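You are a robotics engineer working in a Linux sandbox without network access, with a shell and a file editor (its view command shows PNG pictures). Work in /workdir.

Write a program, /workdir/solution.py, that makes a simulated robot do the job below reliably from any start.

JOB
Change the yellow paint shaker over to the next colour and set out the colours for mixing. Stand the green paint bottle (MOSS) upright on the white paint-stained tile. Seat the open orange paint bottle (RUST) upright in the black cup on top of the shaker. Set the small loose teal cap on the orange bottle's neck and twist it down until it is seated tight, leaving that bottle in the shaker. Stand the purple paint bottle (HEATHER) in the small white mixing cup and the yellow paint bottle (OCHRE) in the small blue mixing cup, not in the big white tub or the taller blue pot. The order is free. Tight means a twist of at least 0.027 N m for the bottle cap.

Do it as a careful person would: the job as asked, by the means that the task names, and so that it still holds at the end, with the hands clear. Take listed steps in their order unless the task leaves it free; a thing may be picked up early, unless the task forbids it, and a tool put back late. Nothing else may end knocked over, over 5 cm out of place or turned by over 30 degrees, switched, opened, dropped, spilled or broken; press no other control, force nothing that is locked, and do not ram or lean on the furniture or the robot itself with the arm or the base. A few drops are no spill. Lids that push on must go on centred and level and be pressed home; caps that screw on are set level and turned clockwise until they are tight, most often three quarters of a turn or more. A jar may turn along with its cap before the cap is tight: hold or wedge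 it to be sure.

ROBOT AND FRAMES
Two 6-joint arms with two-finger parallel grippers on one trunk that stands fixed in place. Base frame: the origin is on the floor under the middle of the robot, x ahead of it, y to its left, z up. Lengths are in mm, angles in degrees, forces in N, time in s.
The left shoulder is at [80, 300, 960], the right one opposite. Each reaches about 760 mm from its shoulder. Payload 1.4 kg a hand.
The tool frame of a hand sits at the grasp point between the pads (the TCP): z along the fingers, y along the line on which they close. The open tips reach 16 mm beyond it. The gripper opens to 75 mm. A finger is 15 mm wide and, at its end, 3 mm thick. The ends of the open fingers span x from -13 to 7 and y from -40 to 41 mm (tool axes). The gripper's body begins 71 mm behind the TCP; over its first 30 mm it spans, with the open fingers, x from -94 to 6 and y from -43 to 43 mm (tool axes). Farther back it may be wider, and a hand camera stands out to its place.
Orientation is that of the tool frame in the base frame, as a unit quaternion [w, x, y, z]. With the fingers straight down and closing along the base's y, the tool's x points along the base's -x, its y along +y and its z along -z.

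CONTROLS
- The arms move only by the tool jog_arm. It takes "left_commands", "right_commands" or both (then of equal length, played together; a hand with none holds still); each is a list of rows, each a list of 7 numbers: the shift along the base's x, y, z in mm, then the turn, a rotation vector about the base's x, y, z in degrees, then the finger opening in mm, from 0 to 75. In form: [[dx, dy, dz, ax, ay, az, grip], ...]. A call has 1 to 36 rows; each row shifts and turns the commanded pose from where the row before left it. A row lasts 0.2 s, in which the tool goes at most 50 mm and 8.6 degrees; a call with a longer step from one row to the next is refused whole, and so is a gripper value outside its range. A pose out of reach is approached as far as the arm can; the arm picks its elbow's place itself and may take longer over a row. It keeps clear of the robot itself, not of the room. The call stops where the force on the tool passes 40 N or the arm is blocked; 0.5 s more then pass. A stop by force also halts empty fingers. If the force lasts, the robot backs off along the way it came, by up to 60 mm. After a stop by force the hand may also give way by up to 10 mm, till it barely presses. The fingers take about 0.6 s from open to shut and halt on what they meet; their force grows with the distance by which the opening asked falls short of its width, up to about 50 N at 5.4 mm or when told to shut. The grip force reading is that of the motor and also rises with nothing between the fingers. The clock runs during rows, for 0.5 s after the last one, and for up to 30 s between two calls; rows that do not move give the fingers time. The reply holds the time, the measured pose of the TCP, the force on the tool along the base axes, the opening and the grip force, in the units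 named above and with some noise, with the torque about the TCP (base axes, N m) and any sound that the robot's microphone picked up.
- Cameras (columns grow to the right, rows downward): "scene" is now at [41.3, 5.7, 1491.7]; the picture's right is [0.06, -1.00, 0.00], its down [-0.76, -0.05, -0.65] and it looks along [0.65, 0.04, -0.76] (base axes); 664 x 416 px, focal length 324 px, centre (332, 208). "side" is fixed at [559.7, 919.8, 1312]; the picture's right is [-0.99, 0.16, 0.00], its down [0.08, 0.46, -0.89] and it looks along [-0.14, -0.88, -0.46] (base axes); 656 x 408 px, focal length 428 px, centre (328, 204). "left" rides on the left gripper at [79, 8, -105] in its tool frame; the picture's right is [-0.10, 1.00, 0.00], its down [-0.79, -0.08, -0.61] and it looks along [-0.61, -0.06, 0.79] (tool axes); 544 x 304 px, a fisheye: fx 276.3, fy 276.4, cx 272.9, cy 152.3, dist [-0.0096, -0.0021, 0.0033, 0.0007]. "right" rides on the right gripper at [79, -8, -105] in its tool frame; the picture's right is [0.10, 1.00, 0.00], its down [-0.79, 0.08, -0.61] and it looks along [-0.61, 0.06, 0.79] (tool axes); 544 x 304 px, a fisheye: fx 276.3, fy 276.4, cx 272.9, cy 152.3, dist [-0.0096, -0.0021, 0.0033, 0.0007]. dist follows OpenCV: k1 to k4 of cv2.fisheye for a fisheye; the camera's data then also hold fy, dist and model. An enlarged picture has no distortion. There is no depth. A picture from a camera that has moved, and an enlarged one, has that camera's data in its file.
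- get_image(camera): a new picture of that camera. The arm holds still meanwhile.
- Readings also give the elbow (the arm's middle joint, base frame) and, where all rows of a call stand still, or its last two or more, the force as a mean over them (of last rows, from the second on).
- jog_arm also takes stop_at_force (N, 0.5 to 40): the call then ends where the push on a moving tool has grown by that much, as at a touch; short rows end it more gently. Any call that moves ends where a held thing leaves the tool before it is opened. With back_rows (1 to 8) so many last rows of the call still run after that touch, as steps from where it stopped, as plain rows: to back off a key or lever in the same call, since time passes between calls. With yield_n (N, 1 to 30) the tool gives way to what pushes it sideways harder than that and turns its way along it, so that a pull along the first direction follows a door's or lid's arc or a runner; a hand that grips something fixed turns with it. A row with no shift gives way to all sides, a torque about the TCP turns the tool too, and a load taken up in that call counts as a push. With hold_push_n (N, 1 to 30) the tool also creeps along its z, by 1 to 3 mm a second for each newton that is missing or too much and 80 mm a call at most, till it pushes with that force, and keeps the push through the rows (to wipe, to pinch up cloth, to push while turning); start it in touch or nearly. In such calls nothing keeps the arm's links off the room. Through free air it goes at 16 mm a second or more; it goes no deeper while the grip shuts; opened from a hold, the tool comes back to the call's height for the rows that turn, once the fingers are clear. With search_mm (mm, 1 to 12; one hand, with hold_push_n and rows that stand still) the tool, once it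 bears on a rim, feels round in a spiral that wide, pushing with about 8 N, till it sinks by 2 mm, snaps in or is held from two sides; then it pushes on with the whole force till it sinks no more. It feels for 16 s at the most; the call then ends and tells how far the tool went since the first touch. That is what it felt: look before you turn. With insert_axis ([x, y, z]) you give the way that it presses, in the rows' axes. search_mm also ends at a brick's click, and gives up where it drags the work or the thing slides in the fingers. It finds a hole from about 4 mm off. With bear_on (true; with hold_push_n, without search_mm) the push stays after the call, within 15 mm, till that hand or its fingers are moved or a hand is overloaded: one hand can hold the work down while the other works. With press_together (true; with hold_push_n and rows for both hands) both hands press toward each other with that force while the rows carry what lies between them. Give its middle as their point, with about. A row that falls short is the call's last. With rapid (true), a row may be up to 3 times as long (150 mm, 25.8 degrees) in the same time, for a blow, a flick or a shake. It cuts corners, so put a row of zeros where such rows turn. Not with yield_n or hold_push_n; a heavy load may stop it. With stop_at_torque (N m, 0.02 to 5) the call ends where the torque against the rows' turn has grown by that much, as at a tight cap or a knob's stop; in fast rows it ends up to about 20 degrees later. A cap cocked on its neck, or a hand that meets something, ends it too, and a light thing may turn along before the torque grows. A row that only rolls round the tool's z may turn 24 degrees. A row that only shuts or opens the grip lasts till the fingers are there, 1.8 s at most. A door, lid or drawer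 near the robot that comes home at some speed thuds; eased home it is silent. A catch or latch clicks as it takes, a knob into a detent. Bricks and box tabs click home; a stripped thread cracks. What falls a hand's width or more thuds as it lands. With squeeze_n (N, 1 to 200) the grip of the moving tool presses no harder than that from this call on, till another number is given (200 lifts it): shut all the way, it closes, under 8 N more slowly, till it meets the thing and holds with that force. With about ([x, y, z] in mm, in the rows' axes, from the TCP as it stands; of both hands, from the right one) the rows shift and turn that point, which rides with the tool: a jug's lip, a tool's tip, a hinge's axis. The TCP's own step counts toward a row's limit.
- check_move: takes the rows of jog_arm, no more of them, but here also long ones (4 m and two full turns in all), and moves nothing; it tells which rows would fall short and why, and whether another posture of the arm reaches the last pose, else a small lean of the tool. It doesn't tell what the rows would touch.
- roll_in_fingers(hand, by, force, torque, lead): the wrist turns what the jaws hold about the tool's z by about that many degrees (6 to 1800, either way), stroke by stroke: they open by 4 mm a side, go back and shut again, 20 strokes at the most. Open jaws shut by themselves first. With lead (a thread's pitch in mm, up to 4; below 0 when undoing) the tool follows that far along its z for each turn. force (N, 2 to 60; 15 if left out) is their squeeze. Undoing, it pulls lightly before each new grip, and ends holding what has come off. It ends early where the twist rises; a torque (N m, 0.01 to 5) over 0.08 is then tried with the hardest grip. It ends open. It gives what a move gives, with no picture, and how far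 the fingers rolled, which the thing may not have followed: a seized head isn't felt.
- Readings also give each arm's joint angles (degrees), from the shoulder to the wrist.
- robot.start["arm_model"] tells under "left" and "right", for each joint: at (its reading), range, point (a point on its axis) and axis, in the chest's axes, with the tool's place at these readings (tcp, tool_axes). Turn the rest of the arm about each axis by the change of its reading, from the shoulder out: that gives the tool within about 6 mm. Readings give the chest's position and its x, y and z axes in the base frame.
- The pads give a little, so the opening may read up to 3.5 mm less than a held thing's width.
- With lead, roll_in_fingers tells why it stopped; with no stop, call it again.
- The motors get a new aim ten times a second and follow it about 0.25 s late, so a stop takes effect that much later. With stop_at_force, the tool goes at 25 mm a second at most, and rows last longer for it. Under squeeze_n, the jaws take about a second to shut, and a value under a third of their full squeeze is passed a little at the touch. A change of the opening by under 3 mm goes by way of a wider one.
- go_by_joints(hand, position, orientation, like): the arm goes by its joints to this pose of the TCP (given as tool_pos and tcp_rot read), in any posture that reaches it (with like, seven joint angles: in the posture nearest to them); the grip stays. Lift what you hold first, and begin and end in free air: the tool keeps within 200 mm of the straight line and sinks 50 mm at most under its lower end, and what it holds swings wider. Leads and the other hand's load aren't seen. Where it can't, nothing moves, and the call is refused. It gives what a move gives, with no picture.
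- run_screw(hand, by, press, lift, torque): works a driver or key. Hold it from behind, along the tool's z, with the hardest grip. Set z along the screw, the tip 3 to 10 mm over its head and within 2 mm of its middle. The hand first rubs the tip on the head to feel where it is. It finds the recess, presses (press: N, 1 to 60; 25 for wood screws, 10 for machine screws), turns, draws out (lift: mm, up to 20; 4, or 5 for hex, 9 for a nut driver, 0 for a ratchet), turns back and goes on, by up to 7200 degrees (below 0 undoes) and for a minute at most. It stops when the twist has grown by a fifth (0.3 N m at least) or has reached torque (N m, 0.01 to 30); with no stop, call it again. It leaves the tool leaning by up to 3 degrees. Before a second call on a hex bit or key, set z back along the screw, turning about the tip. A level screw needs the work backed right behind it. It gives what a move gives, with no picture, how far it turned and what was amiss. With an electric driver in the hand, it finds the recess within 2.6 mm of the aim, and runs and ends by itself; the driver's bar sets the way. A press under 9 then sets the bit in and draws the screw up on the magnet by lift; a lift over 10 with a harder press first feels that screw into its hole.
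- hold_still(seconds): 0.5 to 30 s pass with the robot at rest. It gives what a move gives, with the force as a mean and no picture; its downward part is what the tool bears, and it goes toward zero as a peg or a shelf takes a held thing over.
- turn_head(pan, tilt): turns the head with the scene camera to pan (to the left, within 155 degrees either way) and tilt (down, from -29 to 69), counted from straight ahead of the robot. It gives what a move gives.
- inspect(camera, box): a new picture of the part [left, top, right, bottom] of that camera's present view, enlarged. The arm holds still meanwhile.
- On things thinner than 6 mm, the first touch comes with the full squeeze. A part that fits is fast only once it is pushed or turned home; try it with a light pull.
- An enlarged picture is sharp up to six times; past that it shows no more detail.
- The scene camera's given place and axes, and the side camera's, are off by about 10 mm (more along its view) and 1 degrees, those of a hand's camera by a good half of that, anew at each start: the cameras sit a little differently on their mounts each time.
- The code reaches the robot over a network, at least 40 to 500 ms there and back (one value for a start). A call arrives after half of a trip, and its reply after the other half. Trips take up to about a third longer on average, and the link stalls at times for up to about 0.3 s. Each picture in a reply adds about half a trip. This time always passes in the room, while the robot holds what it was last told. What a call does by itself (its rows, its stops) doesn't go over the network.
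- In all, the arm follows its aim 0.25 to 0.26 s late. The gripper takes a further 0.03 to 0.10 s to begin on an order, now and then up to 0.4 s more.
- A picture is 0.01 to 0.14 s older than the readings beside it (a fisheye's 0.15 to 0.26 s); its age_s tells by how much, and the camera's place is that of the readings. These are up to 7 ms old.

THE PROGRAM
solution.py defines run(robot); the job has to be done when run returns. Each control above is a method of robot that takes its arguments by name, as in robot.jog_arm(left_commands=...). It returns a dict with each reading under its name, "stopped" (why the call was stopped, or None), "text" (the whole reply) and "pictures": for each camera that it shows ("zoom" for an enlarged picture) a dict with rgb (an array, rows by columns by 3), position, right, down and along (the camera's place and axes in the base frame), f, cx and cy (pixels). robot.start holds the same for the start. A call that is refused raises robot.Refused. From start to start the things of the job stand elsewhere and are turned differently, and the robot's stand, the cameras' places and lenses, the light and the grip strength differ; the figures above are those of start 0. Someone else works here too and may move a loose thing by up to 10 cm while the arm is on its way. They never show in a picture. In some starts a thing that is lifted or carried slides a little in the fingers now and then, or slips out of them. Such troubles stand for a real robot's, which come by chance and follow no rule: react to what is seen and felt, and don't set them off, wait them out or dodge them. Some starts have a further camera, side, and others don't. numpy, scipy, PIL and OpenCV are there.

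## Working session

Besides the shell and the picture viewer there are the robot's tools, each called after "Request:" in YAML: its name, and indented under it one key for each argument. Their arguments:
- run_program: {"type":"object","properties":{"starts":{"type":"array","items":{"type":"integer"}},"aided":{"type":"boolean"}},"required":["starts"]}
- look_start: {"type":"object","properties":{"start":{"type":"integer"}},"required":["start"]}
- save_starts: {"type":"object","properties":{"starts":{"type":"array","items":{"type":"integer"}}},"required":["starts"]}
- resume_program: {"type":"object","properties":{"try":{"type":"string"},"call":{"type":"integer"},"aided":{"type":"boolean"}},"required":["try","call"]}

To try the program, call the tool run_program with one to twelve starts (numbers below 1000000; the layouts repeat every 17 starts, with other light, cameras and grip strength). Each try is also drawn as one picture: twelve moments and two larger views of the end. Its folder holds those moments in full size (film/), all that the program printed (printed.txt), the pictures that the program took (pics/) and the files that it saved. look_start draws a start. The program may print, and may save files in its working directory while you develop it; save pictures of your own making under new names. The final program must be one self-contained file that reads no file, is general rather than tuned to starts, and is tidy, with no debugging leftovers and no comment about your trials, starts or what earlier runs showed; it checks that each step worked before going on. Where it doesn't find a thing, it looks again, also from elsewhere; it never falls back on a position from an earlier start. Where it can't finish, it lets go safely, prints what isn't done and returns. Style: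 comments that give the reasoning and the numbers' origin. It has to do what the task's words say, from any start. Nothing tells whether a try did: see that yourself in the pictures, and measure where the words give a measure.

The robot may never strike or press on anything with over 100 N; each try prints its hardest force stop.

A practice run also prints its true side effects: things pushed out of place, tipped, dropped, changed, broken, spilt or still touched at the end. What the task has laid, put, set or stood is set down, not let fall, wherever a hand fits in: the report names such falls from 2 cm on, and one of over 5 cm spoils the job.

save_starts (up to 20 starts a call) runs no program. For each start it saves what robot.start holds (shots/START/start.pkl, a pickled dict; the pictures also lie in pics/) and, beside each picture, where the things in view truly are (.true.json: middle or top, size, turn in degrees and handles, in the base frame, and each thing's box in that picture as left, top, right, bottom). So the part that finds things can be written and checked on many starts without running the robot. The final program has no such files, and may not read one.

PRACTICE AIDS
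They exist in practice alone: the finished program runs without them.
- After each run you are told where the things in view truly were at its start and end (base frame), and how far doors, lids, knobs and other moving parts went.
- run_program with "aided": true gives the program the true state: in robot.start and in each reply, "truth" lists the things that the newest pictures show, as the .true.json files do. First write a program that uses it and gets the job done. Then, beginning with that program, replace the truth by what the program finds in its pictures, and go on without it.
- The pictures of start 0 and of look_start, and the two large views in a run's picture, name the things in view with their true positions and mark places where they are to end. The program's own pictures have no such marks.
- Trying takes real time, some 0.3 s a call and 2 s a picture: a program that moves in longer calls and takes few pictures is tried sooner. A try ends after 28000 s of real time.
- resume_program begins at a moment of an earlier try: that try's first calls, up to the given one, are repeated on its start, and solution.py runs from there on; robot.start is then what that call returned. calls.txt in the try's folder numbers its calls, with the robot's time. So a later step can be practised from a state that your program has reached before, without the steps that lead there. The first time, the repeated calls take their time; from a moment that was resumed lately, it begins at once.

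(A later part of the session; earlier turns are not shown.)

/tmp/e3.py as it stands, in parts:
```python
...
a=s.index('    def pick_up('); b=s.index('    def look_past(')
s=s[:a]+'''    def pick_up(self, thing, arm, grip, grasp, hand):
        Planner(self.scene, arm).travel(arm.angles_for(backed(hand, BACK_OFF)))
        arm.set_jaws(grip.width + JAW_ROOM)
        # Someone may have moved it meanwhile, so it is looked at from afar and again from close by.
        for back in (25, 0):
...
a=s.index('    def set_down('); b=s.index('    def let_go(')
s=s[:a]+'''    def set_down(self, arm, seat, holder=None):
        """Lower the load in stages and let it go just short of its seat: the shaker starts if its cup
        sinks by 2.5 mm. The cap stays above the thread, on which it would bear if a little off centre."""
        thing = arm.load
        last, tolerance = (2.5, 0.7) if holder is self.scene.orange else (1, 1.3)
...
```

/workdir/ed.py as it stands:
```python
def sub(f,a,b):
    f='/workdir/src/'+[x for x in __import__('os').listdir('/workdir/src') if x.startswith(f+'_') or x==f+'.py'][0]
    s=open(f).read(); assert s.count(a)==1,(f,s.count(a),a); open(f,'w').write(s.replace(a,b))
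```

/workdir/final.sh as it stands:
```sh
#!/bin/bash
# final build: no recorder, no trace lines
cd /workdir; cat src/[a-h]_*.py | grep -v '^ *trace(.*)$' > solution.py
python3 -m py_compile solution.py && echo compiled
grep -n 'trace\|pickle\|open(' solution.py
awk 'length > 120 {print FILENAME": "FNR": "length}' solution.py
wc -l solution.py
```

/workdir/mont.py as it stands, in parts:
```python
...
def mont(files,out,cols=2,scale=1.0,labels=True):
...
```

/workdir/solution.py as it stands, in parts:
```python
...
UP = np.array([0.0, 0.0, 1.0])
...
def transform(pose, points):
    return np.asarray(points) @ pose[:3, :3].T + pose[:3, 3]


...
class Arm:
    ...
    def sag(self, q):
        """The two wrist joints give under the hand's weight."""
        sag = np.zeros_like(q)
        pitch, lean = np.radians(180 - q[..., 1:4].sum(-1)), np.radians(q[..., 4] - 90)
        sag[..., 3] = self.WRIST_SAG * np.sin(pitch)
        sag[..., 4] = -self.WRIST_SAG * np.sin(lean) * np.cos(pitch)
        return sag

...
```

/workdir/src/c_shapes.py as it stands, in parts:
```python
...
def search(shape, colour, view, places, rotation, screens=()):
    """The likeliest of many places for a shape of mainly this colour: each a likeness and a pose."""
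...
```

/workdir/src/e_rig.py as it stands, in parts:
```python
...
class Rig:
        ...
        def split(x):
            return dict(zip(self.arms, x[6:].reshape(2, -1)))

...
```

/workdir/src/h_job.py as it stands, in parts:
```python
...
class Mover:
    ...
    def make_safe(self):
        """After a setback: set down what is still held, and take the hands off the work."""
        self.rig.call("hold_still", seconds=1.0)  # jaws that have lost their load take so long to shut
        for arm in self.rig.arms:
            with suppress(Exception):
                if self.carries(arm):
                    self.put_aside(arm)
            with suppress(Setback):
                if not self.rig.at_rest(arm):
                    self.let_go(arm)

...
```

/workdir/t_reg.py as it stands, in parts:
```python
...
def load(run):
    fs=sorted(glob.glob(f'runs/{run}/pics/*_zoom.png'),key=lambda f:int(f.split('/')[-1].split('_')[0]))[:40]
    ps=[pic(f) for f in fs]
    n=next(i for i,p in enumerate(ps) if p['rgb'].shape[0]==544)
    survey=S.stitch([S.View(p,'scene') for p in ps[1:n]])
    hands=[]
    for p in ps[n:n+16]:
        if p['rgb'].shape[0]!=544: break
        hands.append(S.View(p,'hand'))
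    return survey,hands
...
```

Request:
run_program:
  starts: [208743,160124,448207,556583,308707,458206,639801,147601,673429]

```text
start 208743: the program ran to its end; ended at 689 s after 350 calls; force stops 0; side effects: none; picture: runs/032_start208743/film.png
truly, at the start (base frame, mm): paint bottle middle [520.0, 150.0, 900.0], turned -90.0 degrees; palette tile middle [538.0, 426.0, 803.0], turned -10.0 degrees; paint bottle middle [512.0, 240.0, 834.0], turned -106.0 degrees; paint shaker cup top [520.0, 150.0, 866.0], turned -90.0 degrees; paint bottle middle [480.0, -400.0, 834.0], turned -90.0 degrees; mixing cup middle [633.0, -426.0, 821.0], turned 66.0 degrees; paint bottle middle [480.0, -260.0, 834.0], turned -90.0 degrees; mixing cup middle [648.0, -121.0, 821.0], turned 20.0 degrees; bottle cap middle [460.0, 250.0, 811.0], turned -90.0 degrees; bottle cap middle [520.0, 150.0, 929.0], turned -90.0 degrees; shaker cup middle [520.0, 150.0, 865.0], slid to -0.0 (shut 0.0, open 4.0); bottle cap middle [480.0, -260.0, 863.0], turned -90.0 degrees; paint shaker middle [520.0, 150.0, 828.0], turned -90.0 degrees; bottle cap middle [480.0, -400.0, 863.0], turned -90.0 degrees
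truly, at the end (base frame, mm): paint bottle middle [536.0, 425.0, 841.0], turned -49.0 degrees; palette tile middle [538.0, 426.0, 803.0], turned -10.0 degrees; paint bottle middle [518.0, 152.0, 900.0], turned -116.0 degrees; paint shaker cup top [520.0, 150.0, 866.0], turned -90.0 degrees; paint bottle middle [631.0, -424.0, 838.0], turned -90.0 degrees; mixing cup middle [633.0, -425.0, 821.0], turned 66.0 degrees; paint bottle middle [646.0, -121.0, 838.0], turned -70.0 degrees; mixing cup middle [648.0, -120.0, 821.0], turned 20.0 degrees; bottle cap middle [536.0, 425.0, 870.0], turned -49.0 degrees
truly, parts that move: shaker cup slides from 0 (shut) to 4 (open) mm: -0 at the start, -0 to 0.2 on the way, -0 at the end; top bench drawer unit drawer slides from 0 (shut) to 475 (open) mm: 0 at the start, 0 to 0 on the way, 0 at the end; second bench drawer unit drawer slides from 0 (shut) to 475 (open) mm: 0 at the start, 0 to 0 on the way, 0 at the end
The cap turned by 359 degrees and then held against 0.08 N m.
The job is done.

start 160124: the program ran to its end; ended at 617 s after 338 calls; force stops 0; side effects: none; picture: runs/032_start160124/film.png
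truly, at the start (base frame, mm): paint bottle middle [520.0, 150.0, 900.0], turned -90.0 degrees; palette tile middle [436.0, 447.0, 803.0], turned 161.0 degrees; paint bottle middle [539.0, 321.0, 834.0], turned -29.0 degrees; paint shaker cup top [520.0, 150.0, 866.0], turned -90.0 degrees; paint bottle middle [480.0, -400.0, 834.0], turned -90.0 degrees; mixing cup middle [563.0, -339.0, 821.0], turned 23.0 degrees; paint bottle middle [480.0, -260.0, 834.0], turned -90.0 degrees; mixing cup middle [517.0, -118.0, 821.0], turned 35.0 degrees; bottle cap middle [480.0, -260.0, 863.0], turned -90.0 degrees; bottle cap middle [460.0, 250.0, 811.0], turned -90.0 degrees; bottle cap middle [520.0, 150.0, 929.0], turned -90.0 degrees; shaker cup middle [520.0, 150.0, 865.0], slid to -0.0 (shut 0.0, open 4.0); bottle cap middle [480.0, -400.0, 863.0], turned -90.0 degrees; paint shaker middle [520.0, 150.0, 828.0], turned -90.0 degrees
truly, at the end (base frame, mm): paint bottle middle [435.0, 447.0, 841.0], turned -47.0 degrees; palette tile middle [436.0, 447.0, 803.0], turned 161.0 degrees; paint bottle middle [520.0, 153.0, 900.0], turned -49.0 degrees; paint shaker cup top [520.0, 150.0, 866.0], turned -90.0 degrees; paint bottle middle [561.0, -339.0, 838.0], turned -80.0 degrees; mixing cup middle [563.0, -339.0, 821.0], turned 23.0 degrees; paint bottle middle [517.0, -118.0, 838.0], turned -81.0 degrees; mixing cup middle [517.0, -118.0, 821.0], turned 35.0 degrees; bottle cap middle [435.0, 447.0, 870.0], turned -47.0 degrees
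truly, parts that move: shaker cup slides from 0 (shut) to 4 (open) mm: -0 at the start, -0 to 0.1 on the way, -0 at the end; top bench drawer unit drawer slides from 0 (shut) to 475 (open) mm: 0 at the start, 0 to 0 on the way, 0 at the end; second bench drawer unit drawer slides from 0 (shut) to 475 (open) mm: 0 at the start, 0 to 0 on the way, 0 at the end
The cap turned by 360 degrees and then held against 0.08 N m.
The job is done.

start 448207: the program ran to its end; ended at 554 s after 332 calls; force stops 0; side effects: none; picture: runs/032_start448207/film.png
truly, at the start (base frame, mm): paint bottle middle [520.0, 150.0, 900.0], turned -90.0 degrees; palette tile middle [506.0, 383.0, 803.0], turned 147.0 degrees; paint bottle middle [497.0, 242.0, 834.0], turned 173.0 degrees; paint shaker cup top [520.0, 150.0, 866.0], turned -90.0 degrees; paint bottle middle [480.0, -400.0, 834.0], turned -90.0 degrees; mixing cup middle [525.0, -458.0, 821.0], turned 7.0 degrees; paint bottle middle [480.0, -260.0, 834.0], turned -90.0 degrees; mixing cup middle [567.0, -119.0, 821.0], turned 49.0 degrees; bottle cap middle [480.0, -260.0, 863.0], turned -90.0 degrees; bottle cap middle [480.0, -400.0, 863.0], turned -90.0 degrees; bottle cap middle [460.0, 250.0, 811.0], turned -90.0 degrees; bottle cap middle [520.0, 150.0, 929.0], turned -90.0 degrees; shaker cup middle [520.0, 150.0, 865.0], slid to -0.0 (shut 0.0, open 4.0); paint shaker middle [520.0, 150.0, 828.0], turned -90.0 degrees
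truly, at the end (base frame, mm): paint bottle middle [505.0, 382.0, 841.0], turned -64.0 degrees; palette tile middle [506.0, 383.0, 803.0], turned 147.0 degrees; paint bottle middle [517.0, 151.0, 900.0], turned 162.0 degrees; paint shaker cup top [520.0, 150.0, 866.0], turned -90.0 degrees; paint bottle middle [523.0, -458.0, 838.0], turned -100.0 degrees; mixing cup middle [525.0, -458.0, 821.0], turned 7.0 degrees; paint bottle middle [568.0, -116.0, 838.0], turned -78.0 degrees; mixing cup middle [567.0, -119.0, 821.0], turned 49.0 degrees; bottle cap middle [523.0, -458.0, 867.0], turned -100.0 degrees; bottle cap middle [505.0, 382.0, 870.0], turned -64.0 degrees
truly, parts that move: shaker cup slides from 0 (shut) to 4 (open) mm: -0 at the start, -0 to 0.2 on the way, -0 at the end; second bench drawer unit drawer slides from 0 (shut) to 475 (open) mm: 0 at the start, 0 to 0 on the way, 0 at the end
The cap turned by 363 degrees and then held against 0.08 N m.
The job is done.

start 556583: the program ran to its end; ended at 602 s after 353 calls; force stops 0; side effects: none; picture: runs/032_start556583/film.png
truly, at the start (base frame, mm): paint bottle middle [520.0, 150.0, 900.0], turned -90.0 degrees; palette tile middle [479.0, 389.0, 803.0], turned -90.0 degrees; paint bottle middle [555.0, 286.0, 834.0], turned 98.0 degrees; paint shaker cup top [520.0, 150.0, 866.0], turned -90.0 degrees; paint bottle middle [480.0, -400.0, 834.0], turned -90.0 degrees; mixing cup middle [581.0, -397.0, 821.0], turned -69.0 degrees; paint bottle middle [480.0, -260.0, 834.0], turned -90.0 degrees; mixing cup middle [720.0, -229.0, 821.0], turned -42.0 degrees; bottle cap middle [480.0, -260.0, 863.0], turned -90.0 degrees; bottle cap middle [460.0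, 250.0, 811.0], turned -90.0 degrees; bottle cap middle [520.0, 150.0, 929.0], turned -90.0 degrees; bottle cap middle [480.0, -400.0, 863.0], turned -90.0 degrees; shaker cup middle [520.0, 150.0, 865.0], slid to -0.0 (shut 0.0, open 4.0); paint shaker middle [520.0, 150.0, 828.0], turned -90.0 degrees
truly, at the end (base frame, mm): paint bottle middle [480.0, 390.0, 841.0], turned -58.0 degrees; palette tile middle [479.0, 389.0, 803.0], turned -90.0 degrees; paint bottle middle [517.0, 151.0, 900.0], turned 80.0 degrees; paint shaker cup top [520.0, 150.0, 866.0], turned -90.0 degrees; paint bottle middle [579.0, -398.0, 838.0], turned -91.0 degrees; mixing cup middle [581.0, -398.0, 821.0], turned -70.0 degrees; paint bottle middle [719.0, -230.0, 838.0], turned -89.0 degrees; mixing cup middle [720.0, -229.0, 821.0], turned -42.0 degrees; bottle cap middle [480.0, 390.0, 870.0], turned -58.0 degrees
truly, parts that move: shaker cup slides from 0 (shut) to 4 (open) mm: -0 at the start, -0 to 0.2 on the way, -0 at the end; top bench drawer unit drawer slides from 0 (shut) to 475 (open) mm: 0 at the start, 0 to 0 on the way, 0 at the end; second bench drawer unit drawer slides from 0 (shut) to 475 (open) mm: 0 at the start, 0 to 0 on the way, 0 at the end
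The cap turned by 357 degrees and then held against 0.08 N m.
The job is done.

start 308707: the program ran to its end; ended at 582 s after 309 calls; force stops 0; side effects: none; picture: runs/032_start308707/film.png
truly, at the start (base frame, mm): paint bottle middle [520.0, 200.0, 900.0], turned -90.0 degrees; palette tile middle [506.0, 527.0, 803.0], turned -151.0 degrees; paint bottle middle [552.0, 292.0, 834.0], turned 168.0 degrees; paint shaker cup top [520.0, 200.0, 866.0], turned -90.0 degrees; paint bottle middle [480.0, -350.0, 834.0], turned -90.0 degrees; mixing cup middle [596.0, -343.0, 821.0], turned -58.0 degrees; paint bottle middle [480.0, -210.0, 834.0], turned -90.0 degrees; mixing cup middle [471.0, -88.0, 821.0], turned 97.0 degrees; bottle cap middle [480.0, -350.0, 863.0], turned -90.0 degrees; bottle cap middle [480.0, -210.0, 863.0], turned -90.0 degrees; bottle cap middle [460.0, 300.0, 811.0], turned -90.0 degrees; bottle cap middle [520.0, 200.0, 929.0], turned -90.0 degrees; shaker cup middle [520.0, 200.0, 865.0], slid to -0.0 (shut 0.0, open 4.0); paint shaker middle [520.0, 200.0, 828.0], turned -90.0 degrees
truly, at the end (base frame, mm): paint bottle middle [505.0, 527.0, 841.0], turned -51.0 degrees; palette tile middle [506.0, 527.0, 803.0], turned -151.0 degrees; paint bottle middle [518.0, 202.0, 900.0], turned 169.0 degrees; paint shaker cup top [520.0, 200.0, 866.0], turned -90.0 degrees; paint bottle middle [596.0, -343.0, 838.0], turned -80.0 degrees; mixing cup middle [596.0, -343.0, 821.0], turned -58.0 degrees; paint bottle middle [472.0, -90.0, 838.0], turned -71.0 degrees; mixing cup middle [471.0, -88.0, 821.0], turned 97.0 degrees; bottle cap middle [505.0, 527.0, 870.0], turned -51.0 degrees
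truly, parts that move: shaker cup slides from 0 (shut) to 4 (open) mm: -0 at the start, -0 to 0.1 on the way, -0 at the end; second bench drawer unit drawer slides from 0 (shut) to 475 (open) mm: 0 at the start, 0 to 0 on the way, 0 at the end
The cap turned by 360 degrees and then held against 0.08 N m.
The job is done.

start 458206: the program ran to its end; ended at 684 s after 388 calls; force stops 0; side effects: none; picture: runs/032_start458206/film.png
truly, at the start (base frame, mm): paint bottle middle [520.0, 200.0, 900.0], turned -90.0 degrees; palette tile middle [531.0, 476.0, 803.0], turned -162.0 degrees; paint bottle middle [582.0, 313.0, 834.0], turned -118.0 degrees; paint shaker cup top [520.0, 200.0, 866.0], turned -90.0 degrees; paint bottle middle [480.0, -350.0, 834.0], turned -90.0 degrees; mixing cup middle [701.0, -294.0, 821.0], turned -134.0 degrees; paint bottle middle [480.0, -210.0, 834.0], turned -90.0 degrees; mixing cup middle [607.0, -288.0, 821.0], turned 36.0 degrees; bottle cap middle [480.0, -350.0, 863.0], turned -90.0 degrees; bottle cap middle [480.0, -210.0, 863.0], turned -90.0 degrees; bottle cap middle [460.0, 300.0, 811.0], turned -90.0 degrees; bottle cap middle [520.0, 200.0, 929.0], turned -90.0 degrees; shaker cup middle [520.0, 200.0, 865.0], slid to -0.0 (shut 0.0, open 4.0); paint shaker middle [520.0, 200.0, 828.0], turned -90.0 degrees
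truly, at the end (base frame, mm): paint bottle middle [529.0, 475.0, 841.0], turned -60.0 degrees; palette tile middle [531.0, 476.0, 803.0], turned -162.0 degrees; paint bottle middle [517.0, 202.0, 900.0], turned -126.0 degrees; paint shaker cup top [519.0, 200.0, 866.0], turned -90.0 degrees; paint bottle middle [699.0, -293.0, 838.0], turned -84.0 degrees; mixing cup middle [698.0, -294.0, 821.0], turned -134.0 degrees; paint bottle middle [647.0, -307.0, 838.0], turned -130.0 degrees; mixing cup middle [648.0, -307.0, 821.0], turned 44.0 degrees; bottle cap middle [529.0, 475.0, 870.0], turned -60.0 degrees
truly, parts that move: shaker cup slides from 0 (shut) to 4 (open) mm: -0 at the start, -0 to 0.1 on the way, -0 at the end; second bench drawer unit drawer slides from 0 (shut) to 475 (open) mm: 0 at the start, 0 to 0 on the way, 0 at the end
The cap turned by 371 degrees and then held against 0.08 N m.
Setback while trying to stand the yellow bottle in the blue cup: the right arm stopped in row 7 (right hand): the held thing left the tool; the commanded pose is now the measured one.
The job is done.

start 639801: the program ran to its end; ended at 677 s after 321 calls; force stops 0; side effects: none; picture: runs/032_start639801/film.png
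truly, at the start (base frame, mm): paint bottle middle [520.0, 150.0, 900.0], turned -90.0 degrees; palette tile middle [408.0, 390.0, 803.0], turned -174.0 degrees; paint bottle middle [519.0, 243.0, 834.0], turned 17.0 degrees; paint shaker cup top [520.0, 150.0, 866.0], turned -90.0 degrees; paint bottle middle [480.0, -400.0, 834.0], turned -90.0 degrees; mixing cup middle [642.0, -384.0, 821.0], turned -77.0 degrees; paint bottle middle [480.0, -260.0, 834.0], turned -90.0 degrees; mixing cup middle [594.0, -219.0, 821.0], turned -31.0 degrees; bottle cap middle [480.0, -260.0, 863.0], turned -90.0 degrees; bottle cap middle [460.0, 250.0, 811.0], turned -90.0 degrees; bottle cap middle [520.0, 150.0, 929.0], turned -90.0 degrees; shaker cup middle [520.0, 150.0, 865.0], slid to -0.0 (shut 0.0, open 4.0); paint shaker middle [520.0, 150.0, 828.0], turned -90.0 degrees; bottle cap middle [480.0, -400.0, 863.0], turned -90.0 degrees
truly, at the end (base frame, mm): paint bottle middle [407.0, 389.0, 841.0], turned -55.0 degrees; palette tile middle [408.0, 390.0, 803.0], turned -174.0 degrees; paint bottle middle [520.0, 151.0, 900.0], turned 5.0 degrees; paint shaker cup top [520.0, 150.0, 866.0], turned -90.0 degrees; paint bottle middle [639.0, -383.0, 838.0], turned -89.0 degrees; mixing cup middle [641.0, -384.0, 821.0], turned -76.0 degrees; paint bottle middle [591.0, -219.0, 838.0], turned -90.0 degrees; mixing cup middle [594.0, -219.0, 821.0], turned -31.0 degrees; bottle cap middle [407.0, 389.0, 870.0], turned -55.0 degrees
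truly, parts that move: shaker cup slides from 0 (shut) to 4 (open) mm: -0 at the start, -0 to 0.1 on the way, -0 at the end; top bench drawer unit drawer slides from 0 (shut) to 475 (open) mm: 0 at the start, 0 to 0 on the way, 0 at the end; second bench drawer unit drawer slides from 0 (shut) to 475 (open) mm: 0 at the start, 0 to 0 on the way, 0 at the end
The cap turned by 365 degrees and then held against 0.08 N m.
The job is done.

start 147601: the program ran to its end; ended at 650 s after 346 calls; force stops 0; side effects: none; picture: runs/032_start147601/film.png
truly, at the start (base frame, mm): paint bottle middle [520.0, 150.0, 900.0], turned -90.0 degrees; palette tile middle [535.0, 407.0, 803.0], turned -91.0 degrees; paint bottle middle [575.0, 322.0, 834.0], turned -138.0 degrees; paint shaker cup top [520.0, 150.0, 866.0], turned -90.0 degrees; paint bottle middle [480.0, -400.0, 834.0], turned -90.0 degrees; mixing cup middle [634.0, -442.0, 821.0], turned 63.0 degrees; paint bottle middle [480.0, -260.0, 834.0], turned -90.0 degrees; mixing cup middle [571.0, -101.0, 821.0], turned 50.0 degrees; bottle cap middle [480.0, -260.0, 863.0], turned -90.0 degrees; bottle cap middle [460.0, 250.0, 811.0], turned -90.0 degrees; bottle cap middle [480.0, -400.0, 863.0], turned -90.0 degrees; bottle cap middle [520.0, 150.0, 929.0], turned -90.0 degrees; shaker cup middle [520.0, 150.0, 865.0], slid to -0.0 (shut 0.0, open 4.0); paint shaker middle [520.0, 150.0, 828.0], turned -90.0 degrees
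truly, at the end (base frame, mm): paint bottle middle [533.0, 407.0, 841.0], turned -63.0 degrees; palette tile middle [535.0, 407.0, 803.0], turned -91.0 degrees; paint bottle middle [519.0, 152.0, 900.0], turned -156.0 degrees; paint shaker cup top [520.0, 150.0, 866.0], turned -90.0 degrees; paint bottle middle [630.0, -442.0, 838.0], turned -84.0 degrees; mixing cup middle [634.0, -442.0, 821.0], turned 63.0 degrees; paint bottle middle [570.0, -101.0, 838.0], turned -70.0 degrees; mixing cup middle [571.0, -101.0, 821.0], turned 50.0 degrees
truly, parts that move: shaker cup slides from 0 (shut) to 4 (open) mm: -0 at the start, -0 to 0.2 on the way, -0 at the end; second bench drawer unit drawer slides from 0 (shut) to 475 (open) mm: 0 at the start, 0 to 0 on the way, 0 at the end
The cap turned by 357 degrees and then held against 0.08 N m.
The job is done.

start 673429: the program ran to its end; ended at 710 s after 414 calls; force stops 0; side effects: none; picture: runs/032_start673429/film.png
truly, at the start (base frame, mm): paint bottle middle [520.0, 150.0, 900.0], turned -90.0 degrees; palette tile middle [438.0, 414.0, 803.0], turned -79.0 degrees; paint bottle middle [449.0, 292.0, 834.0], turned -121.0 degrees; paint shaker cup top [520.0, 150.0, 866.0], turned -90.0 degrees; paint bottle middle [480.0, -400.0, 834.0], turned -90.0 degrees; mixing cup middle [566.0, -353.0, 821.0], turned -3.0 degrees; paint bottle middle [480.0, -260.0, 834.0], turned -90.0 degrees; mixing cup middle [516.0, -194.0, 821.0], turned -83.0 degrees; bottle cap middle [460.0, 250.0, 811.0], turned -90.0 degrees; bottle cap middle [520.0, 150.0, 929.0], turned -90.0 degrees; shaker cup middle [520.0, 150.0, 865.0], slid to -0.0 (shut 0.0, open 4.0); bottle cap middle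 [480.0, -260.0, 863.0], turned -90.0 degrees; paint shaker middle [520.0, 150.0, 828.0], turned -90.0 degrees; bottle cap middle [480.0, -400.0, 863.0], turned -90.0 degrees
truly, at the end (base frame, mm): paint bottle middle [436.0, 413.0, 841.0], turned -60.0 degrees; palette tile middle [438.0, 414.0, 803.0], turned -79.0 degrees; paint bottle middle [517.0, 151.0, 900.0], turned -139.0 degrees; paint shaker cup top [520.0, 150.0, 866.0], turned -90.0 degrees; paint bottle middle [567.0, -349.0, 838.0], turned 11.0 degrees; mixing cup middle [570.0, -348.0, 821.0], turned 1.0 degrees; paint bottle middle [513.0, -195.0, 838.0], turned -90.0 degrees; mixing cup middle [516.0, -194.0, 821.0], turned -83.0 degrees; bottle cap middle [436.0, 413.0, 870.0], turned -60.0 degrees
truly, parts that move: shaker cup slides from 0 (shut) to 4 (open) mm: -0 at the start, -0 to 0.2 on the way, -0 at the end; top bench drawer unit drawer slides from 0 (shut) to 475 (open) mm: 0 at the start, 0 to 0 on the way, 0 at the end; second bench drawer unit drawer slides from 0 (shut) to 475 (open) mm: 0 at the start, 0 to 0 on the way, 0 at the end
The cap turned by 370 degrees and then held against 0.08 N m.
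Setback while trying to stand the purple bottle in the white cup: the right arm stopped in row 8 (right hand): the held thing left the tool; the commanded pose is now the measured one.
The job is done.
```

```bash
cd /workdir && awk '{printf "%s:%s:%s ", $1,$2,substr($4,1,1)}' runs/032_start458206/calls.txt | tr ' ' '\n' | tail -100 | tr '\n' ' '; python3 - <<'E'
import glob,cv2,mont,json
def show(run,lo,hi):
    calls=[l.split() for l in open(f'runs/{run}/calls.txt')]
    fs=iter(sorted(glob.glob(f'runs/{run}/pics/*_zoom.png'),key=lambda f:int(f.split('/')[-1].split('_')[0])))
    out=[]
    for c in calls:
        if c[3]=='inspect':
            f=next(fs)
            if lo<=int(c[0])<=hi: out.append((c[0],f))
    return out
calls=[l.split() for l in open('runs/032_start458206/calls.txt')]
h=[int(c[0]) for c in calls if c[3]=='hold_still'][-1]; print(h)
ims=[]
L=show('032_start458206',h-22,h+22)
for n,f in L:
    im=cv2.imread(f); s=min(300/im.shape[0],400/im.shape[1]); im=cv2.resize(im,None,fx=s,fy=s,interpolation=cv2.INTER_AREA); cv2.putText(im,n,(5,22),0,0.8,(0,255,0),2); ims.append(im)
mont.mont(ims,'v/a.png',4,1)
E
```

```text
289:517.9:i 290:518.2:i 291:521.0:j 292:521.2:i 293:524.1:j 294:525.3:j 295:526.6:j 296:527.8:j 297:529.0:j 298:531.3:j 299:531.4:i 300:533.9:j 301:534.9:j 302:537.2:j 303:539.9:j 304:541.7:j 305:543.4:h 306:544.6:j 307:547.9:j 308:552.4:j 309:552.5:i 310:552.7:i 311:553.0:i 312:553.1:i 313:553.4:i 314:553.6:i 315:570.5:j 316:571.8:j 317:571.9:i 318:572.2:i 319:575.1:j 320:575.2:i 321:578.1:j 322:579.4:j 323:580.6:j 324:581.9:j 325:583.2:j 326:584.4:j 327:585.6:j 328:587.9:j 329:588.0:i 330:590.4:j 331:591.4:j 332:593.8:j 333:596.3:j 334:598.7:j 335:601.0:j 336:603.2:j 337:603.4:i 338:605.6:j 339:607.4:j 340:607.5:i 341:610.1:j 342:611.4:j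 343:613.0:j 344:614.3:j 345:617.5:j 346:624.3:j 347:624.5:i 348:624.7:i 349:624.9:i 350:625.1:i 351:625.4:i 352:625.6:i 353:633.1:j 354:634.4:j 355:634.5:i 356:634.7:i 357:637.6:j 358:637.8:i 359:640.8:j 360:642.6:j 361:642.7:i 362:645.2:j 363:646.3:j 364:648.7:j 365:651.3:j 366:653.8:j 367:656.3:j 368:659.1:j 369:661.6:j 370:661.7:i 371:662.0:i 372:662.5:i 373:664.5:j 374:667.5:j 375:667.6:i 376:668.5:i 377:670.8:j 378:672.4:j 379:673.7:j 380:674.9:j 381:678.2:j 382:683.1:j 383:683.2:i 384:683.4:i 385:683.6:i 386:683.9:i 387:684.1:i 388:684.3:i 305
```

View /workdir/v/a.png

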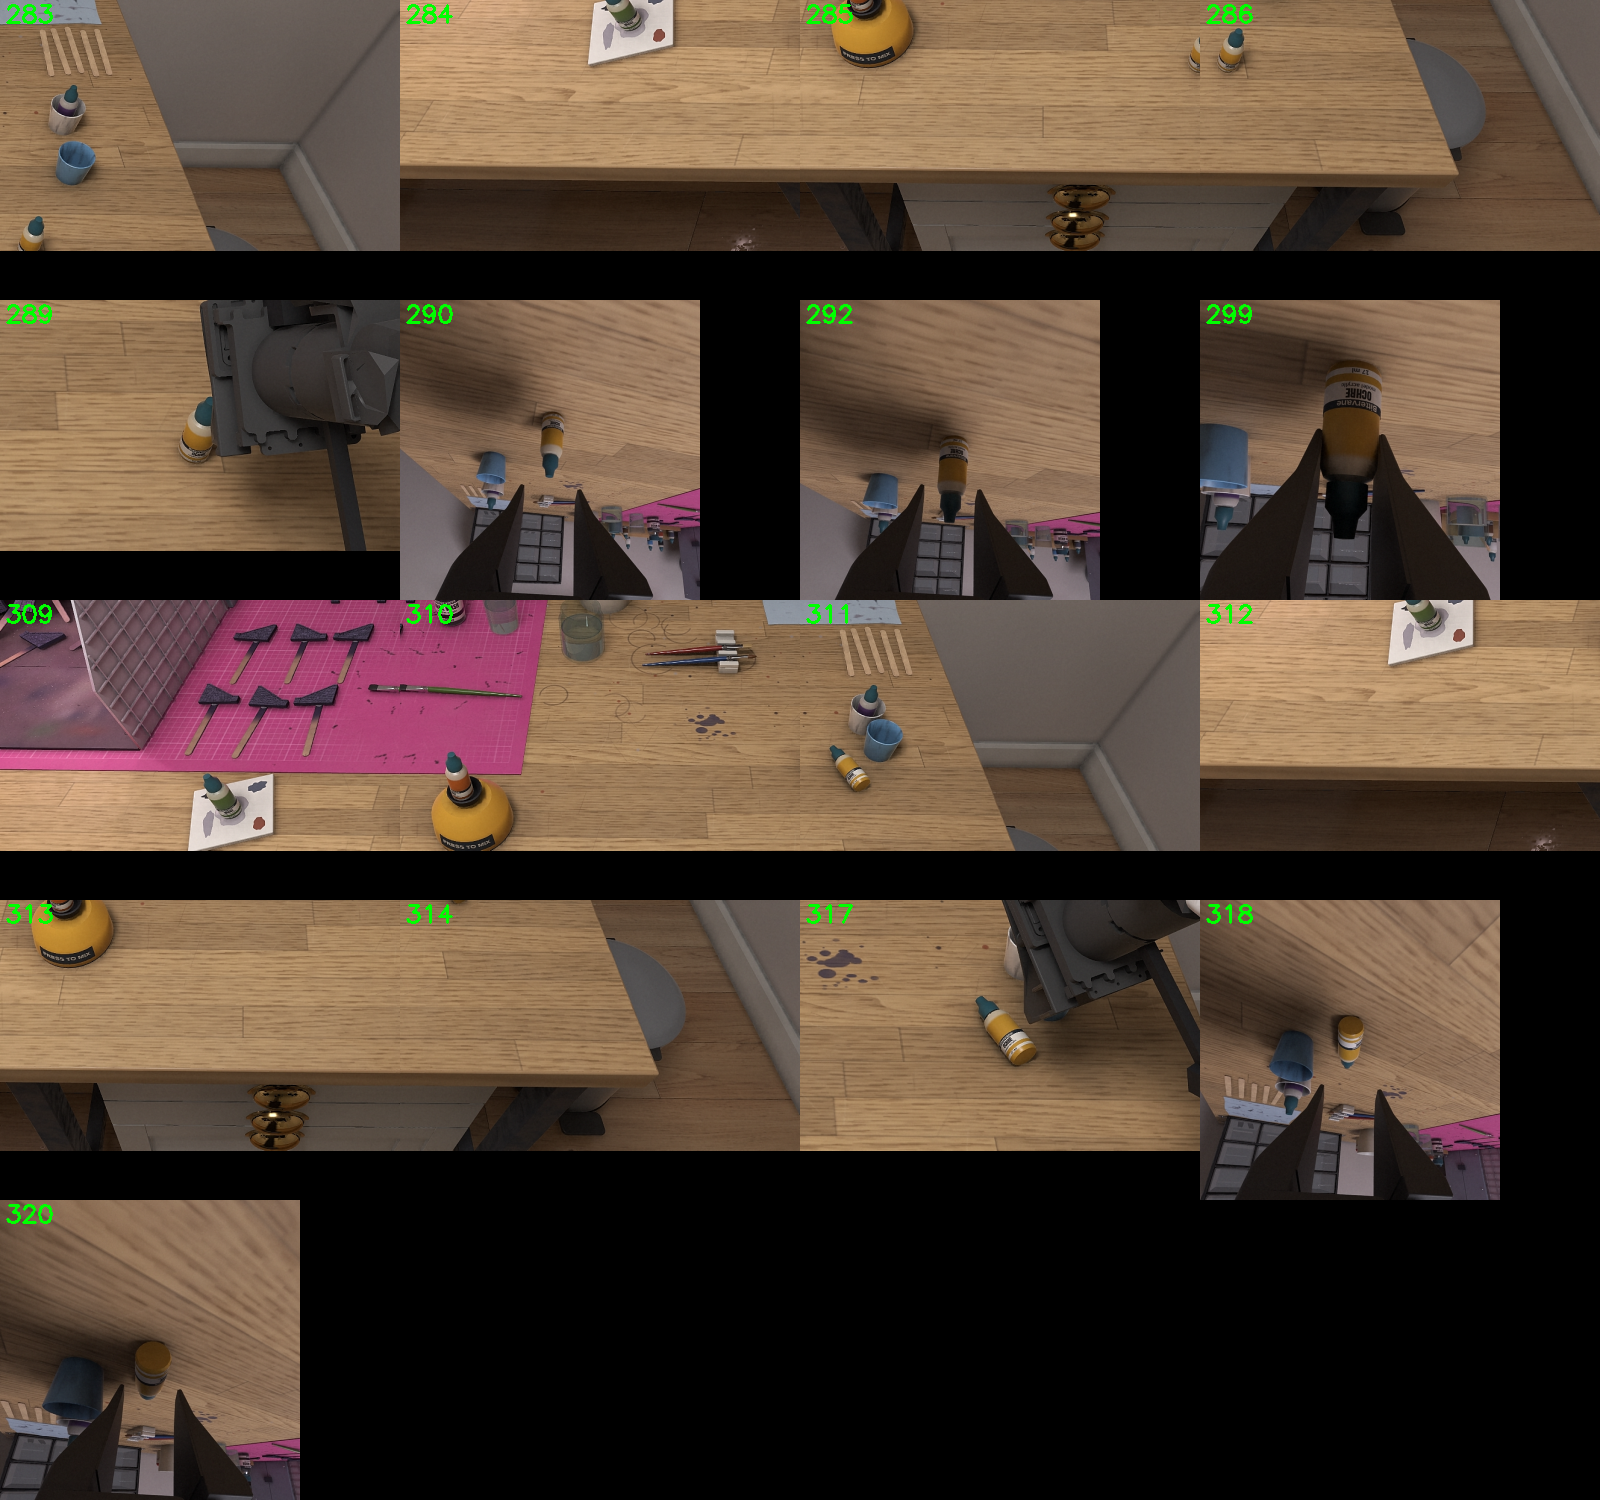

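```bash
cd /workdir && python3 - <<'E'
import glob,re,numpy as np
out=[];n=0
for f in sorted(glob.glob('runs/0*/notes.txt')):
    run=f.split('/')[1]
    if int(run[:3]) not in (14,15,17,20,22,23,28,29,30): continue
    for l in open(f):
        m=re.search(r'\] in hand ([a-z ]*?) (-?[\d.]+) \[(.*)\] ([\d.]+) ([\d.]+)',l)
        if m:
            n+=1; v=np.array(m[3].split(),float)
            if np.linalg.norm(v)>4: out.append(f"{run[4:]} {m[1][:6]} {v.round(0)} sw{float(m[4]):.0f} gap{m[5]}")
print(n); print('\n'.join(out))
E
```

```text
925
start10 purple [ -4.  -0. -22.] sw0 gap16.70
start24 green  [ 0.  1. -5.] sw1 gap23.80
start6 purple [ -0.   0. -16.] sw1 gap23.80
start5075 purple [ -1.  -0. -14.] sw1 gap23.80
start6093 purple [ 0. -0. -5.] sw1 gap23.80
start9004 purple [ 0. -0. -4.] sw1 gap24.00
start624521 orange [ -2. -10.  -0.] sw7 gap24.40
start760435 green  [ 1. -0. -9.] sw1 gap23.80
start858320 orange [ 0. -0. -5.] sw1 gap23.80
start860423 green  [  2.  -2. -11.] sw3 gap24.00
start3039 orange [-0. -0. -9.] sw1 gap23.90
```

```bash
cd /workdir && python3 - <<'E'
from ed import sub
sub('g','''        """The gap between a shape and all but the bench."""
        return self.tree.query(transform(pose, shape.cloud), distance_upper_bound=self.FAR)[0].min(initial=self.FAR)
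''','''        """The gap between a load and all but the bench. A foot that brushes the bench does no harm, but
        one that brushes a rim pushes the cup away, so here it is taken as low as the moving arm may sag."""
        points = transform(pose, shape.cloud) - 9 * UP
        return self.tree.query(points, distance_upper_bound=self.FAR)[0].min(initial=self.FAR)
''')
E
grep -n "room_for" src/*.py | cut -c1-140; ./final.sh; python3 lint.py; cp solution.py old/final_033.py; md5sum solution.py
```

```text
src/g_planner.py:36:    def room_for(self, shape, pose):
src/g_planner.py:95:                     if min(height_of(shape, pose) + z, self.room_for(shape, shifted(pose, z * UP))) > HEADROOM), 120)
src/g_planner.py:110:            return np.r_[self.gaps(q, arm.gap), self.room_for(shape, pose), height_of(shape, pose)]
compiled
1987 solution.py
unused def run 1979
unused local hides eye
unused local face eye
a7809868a1e7f13e96d8ad91ffa89074  solution.py
```

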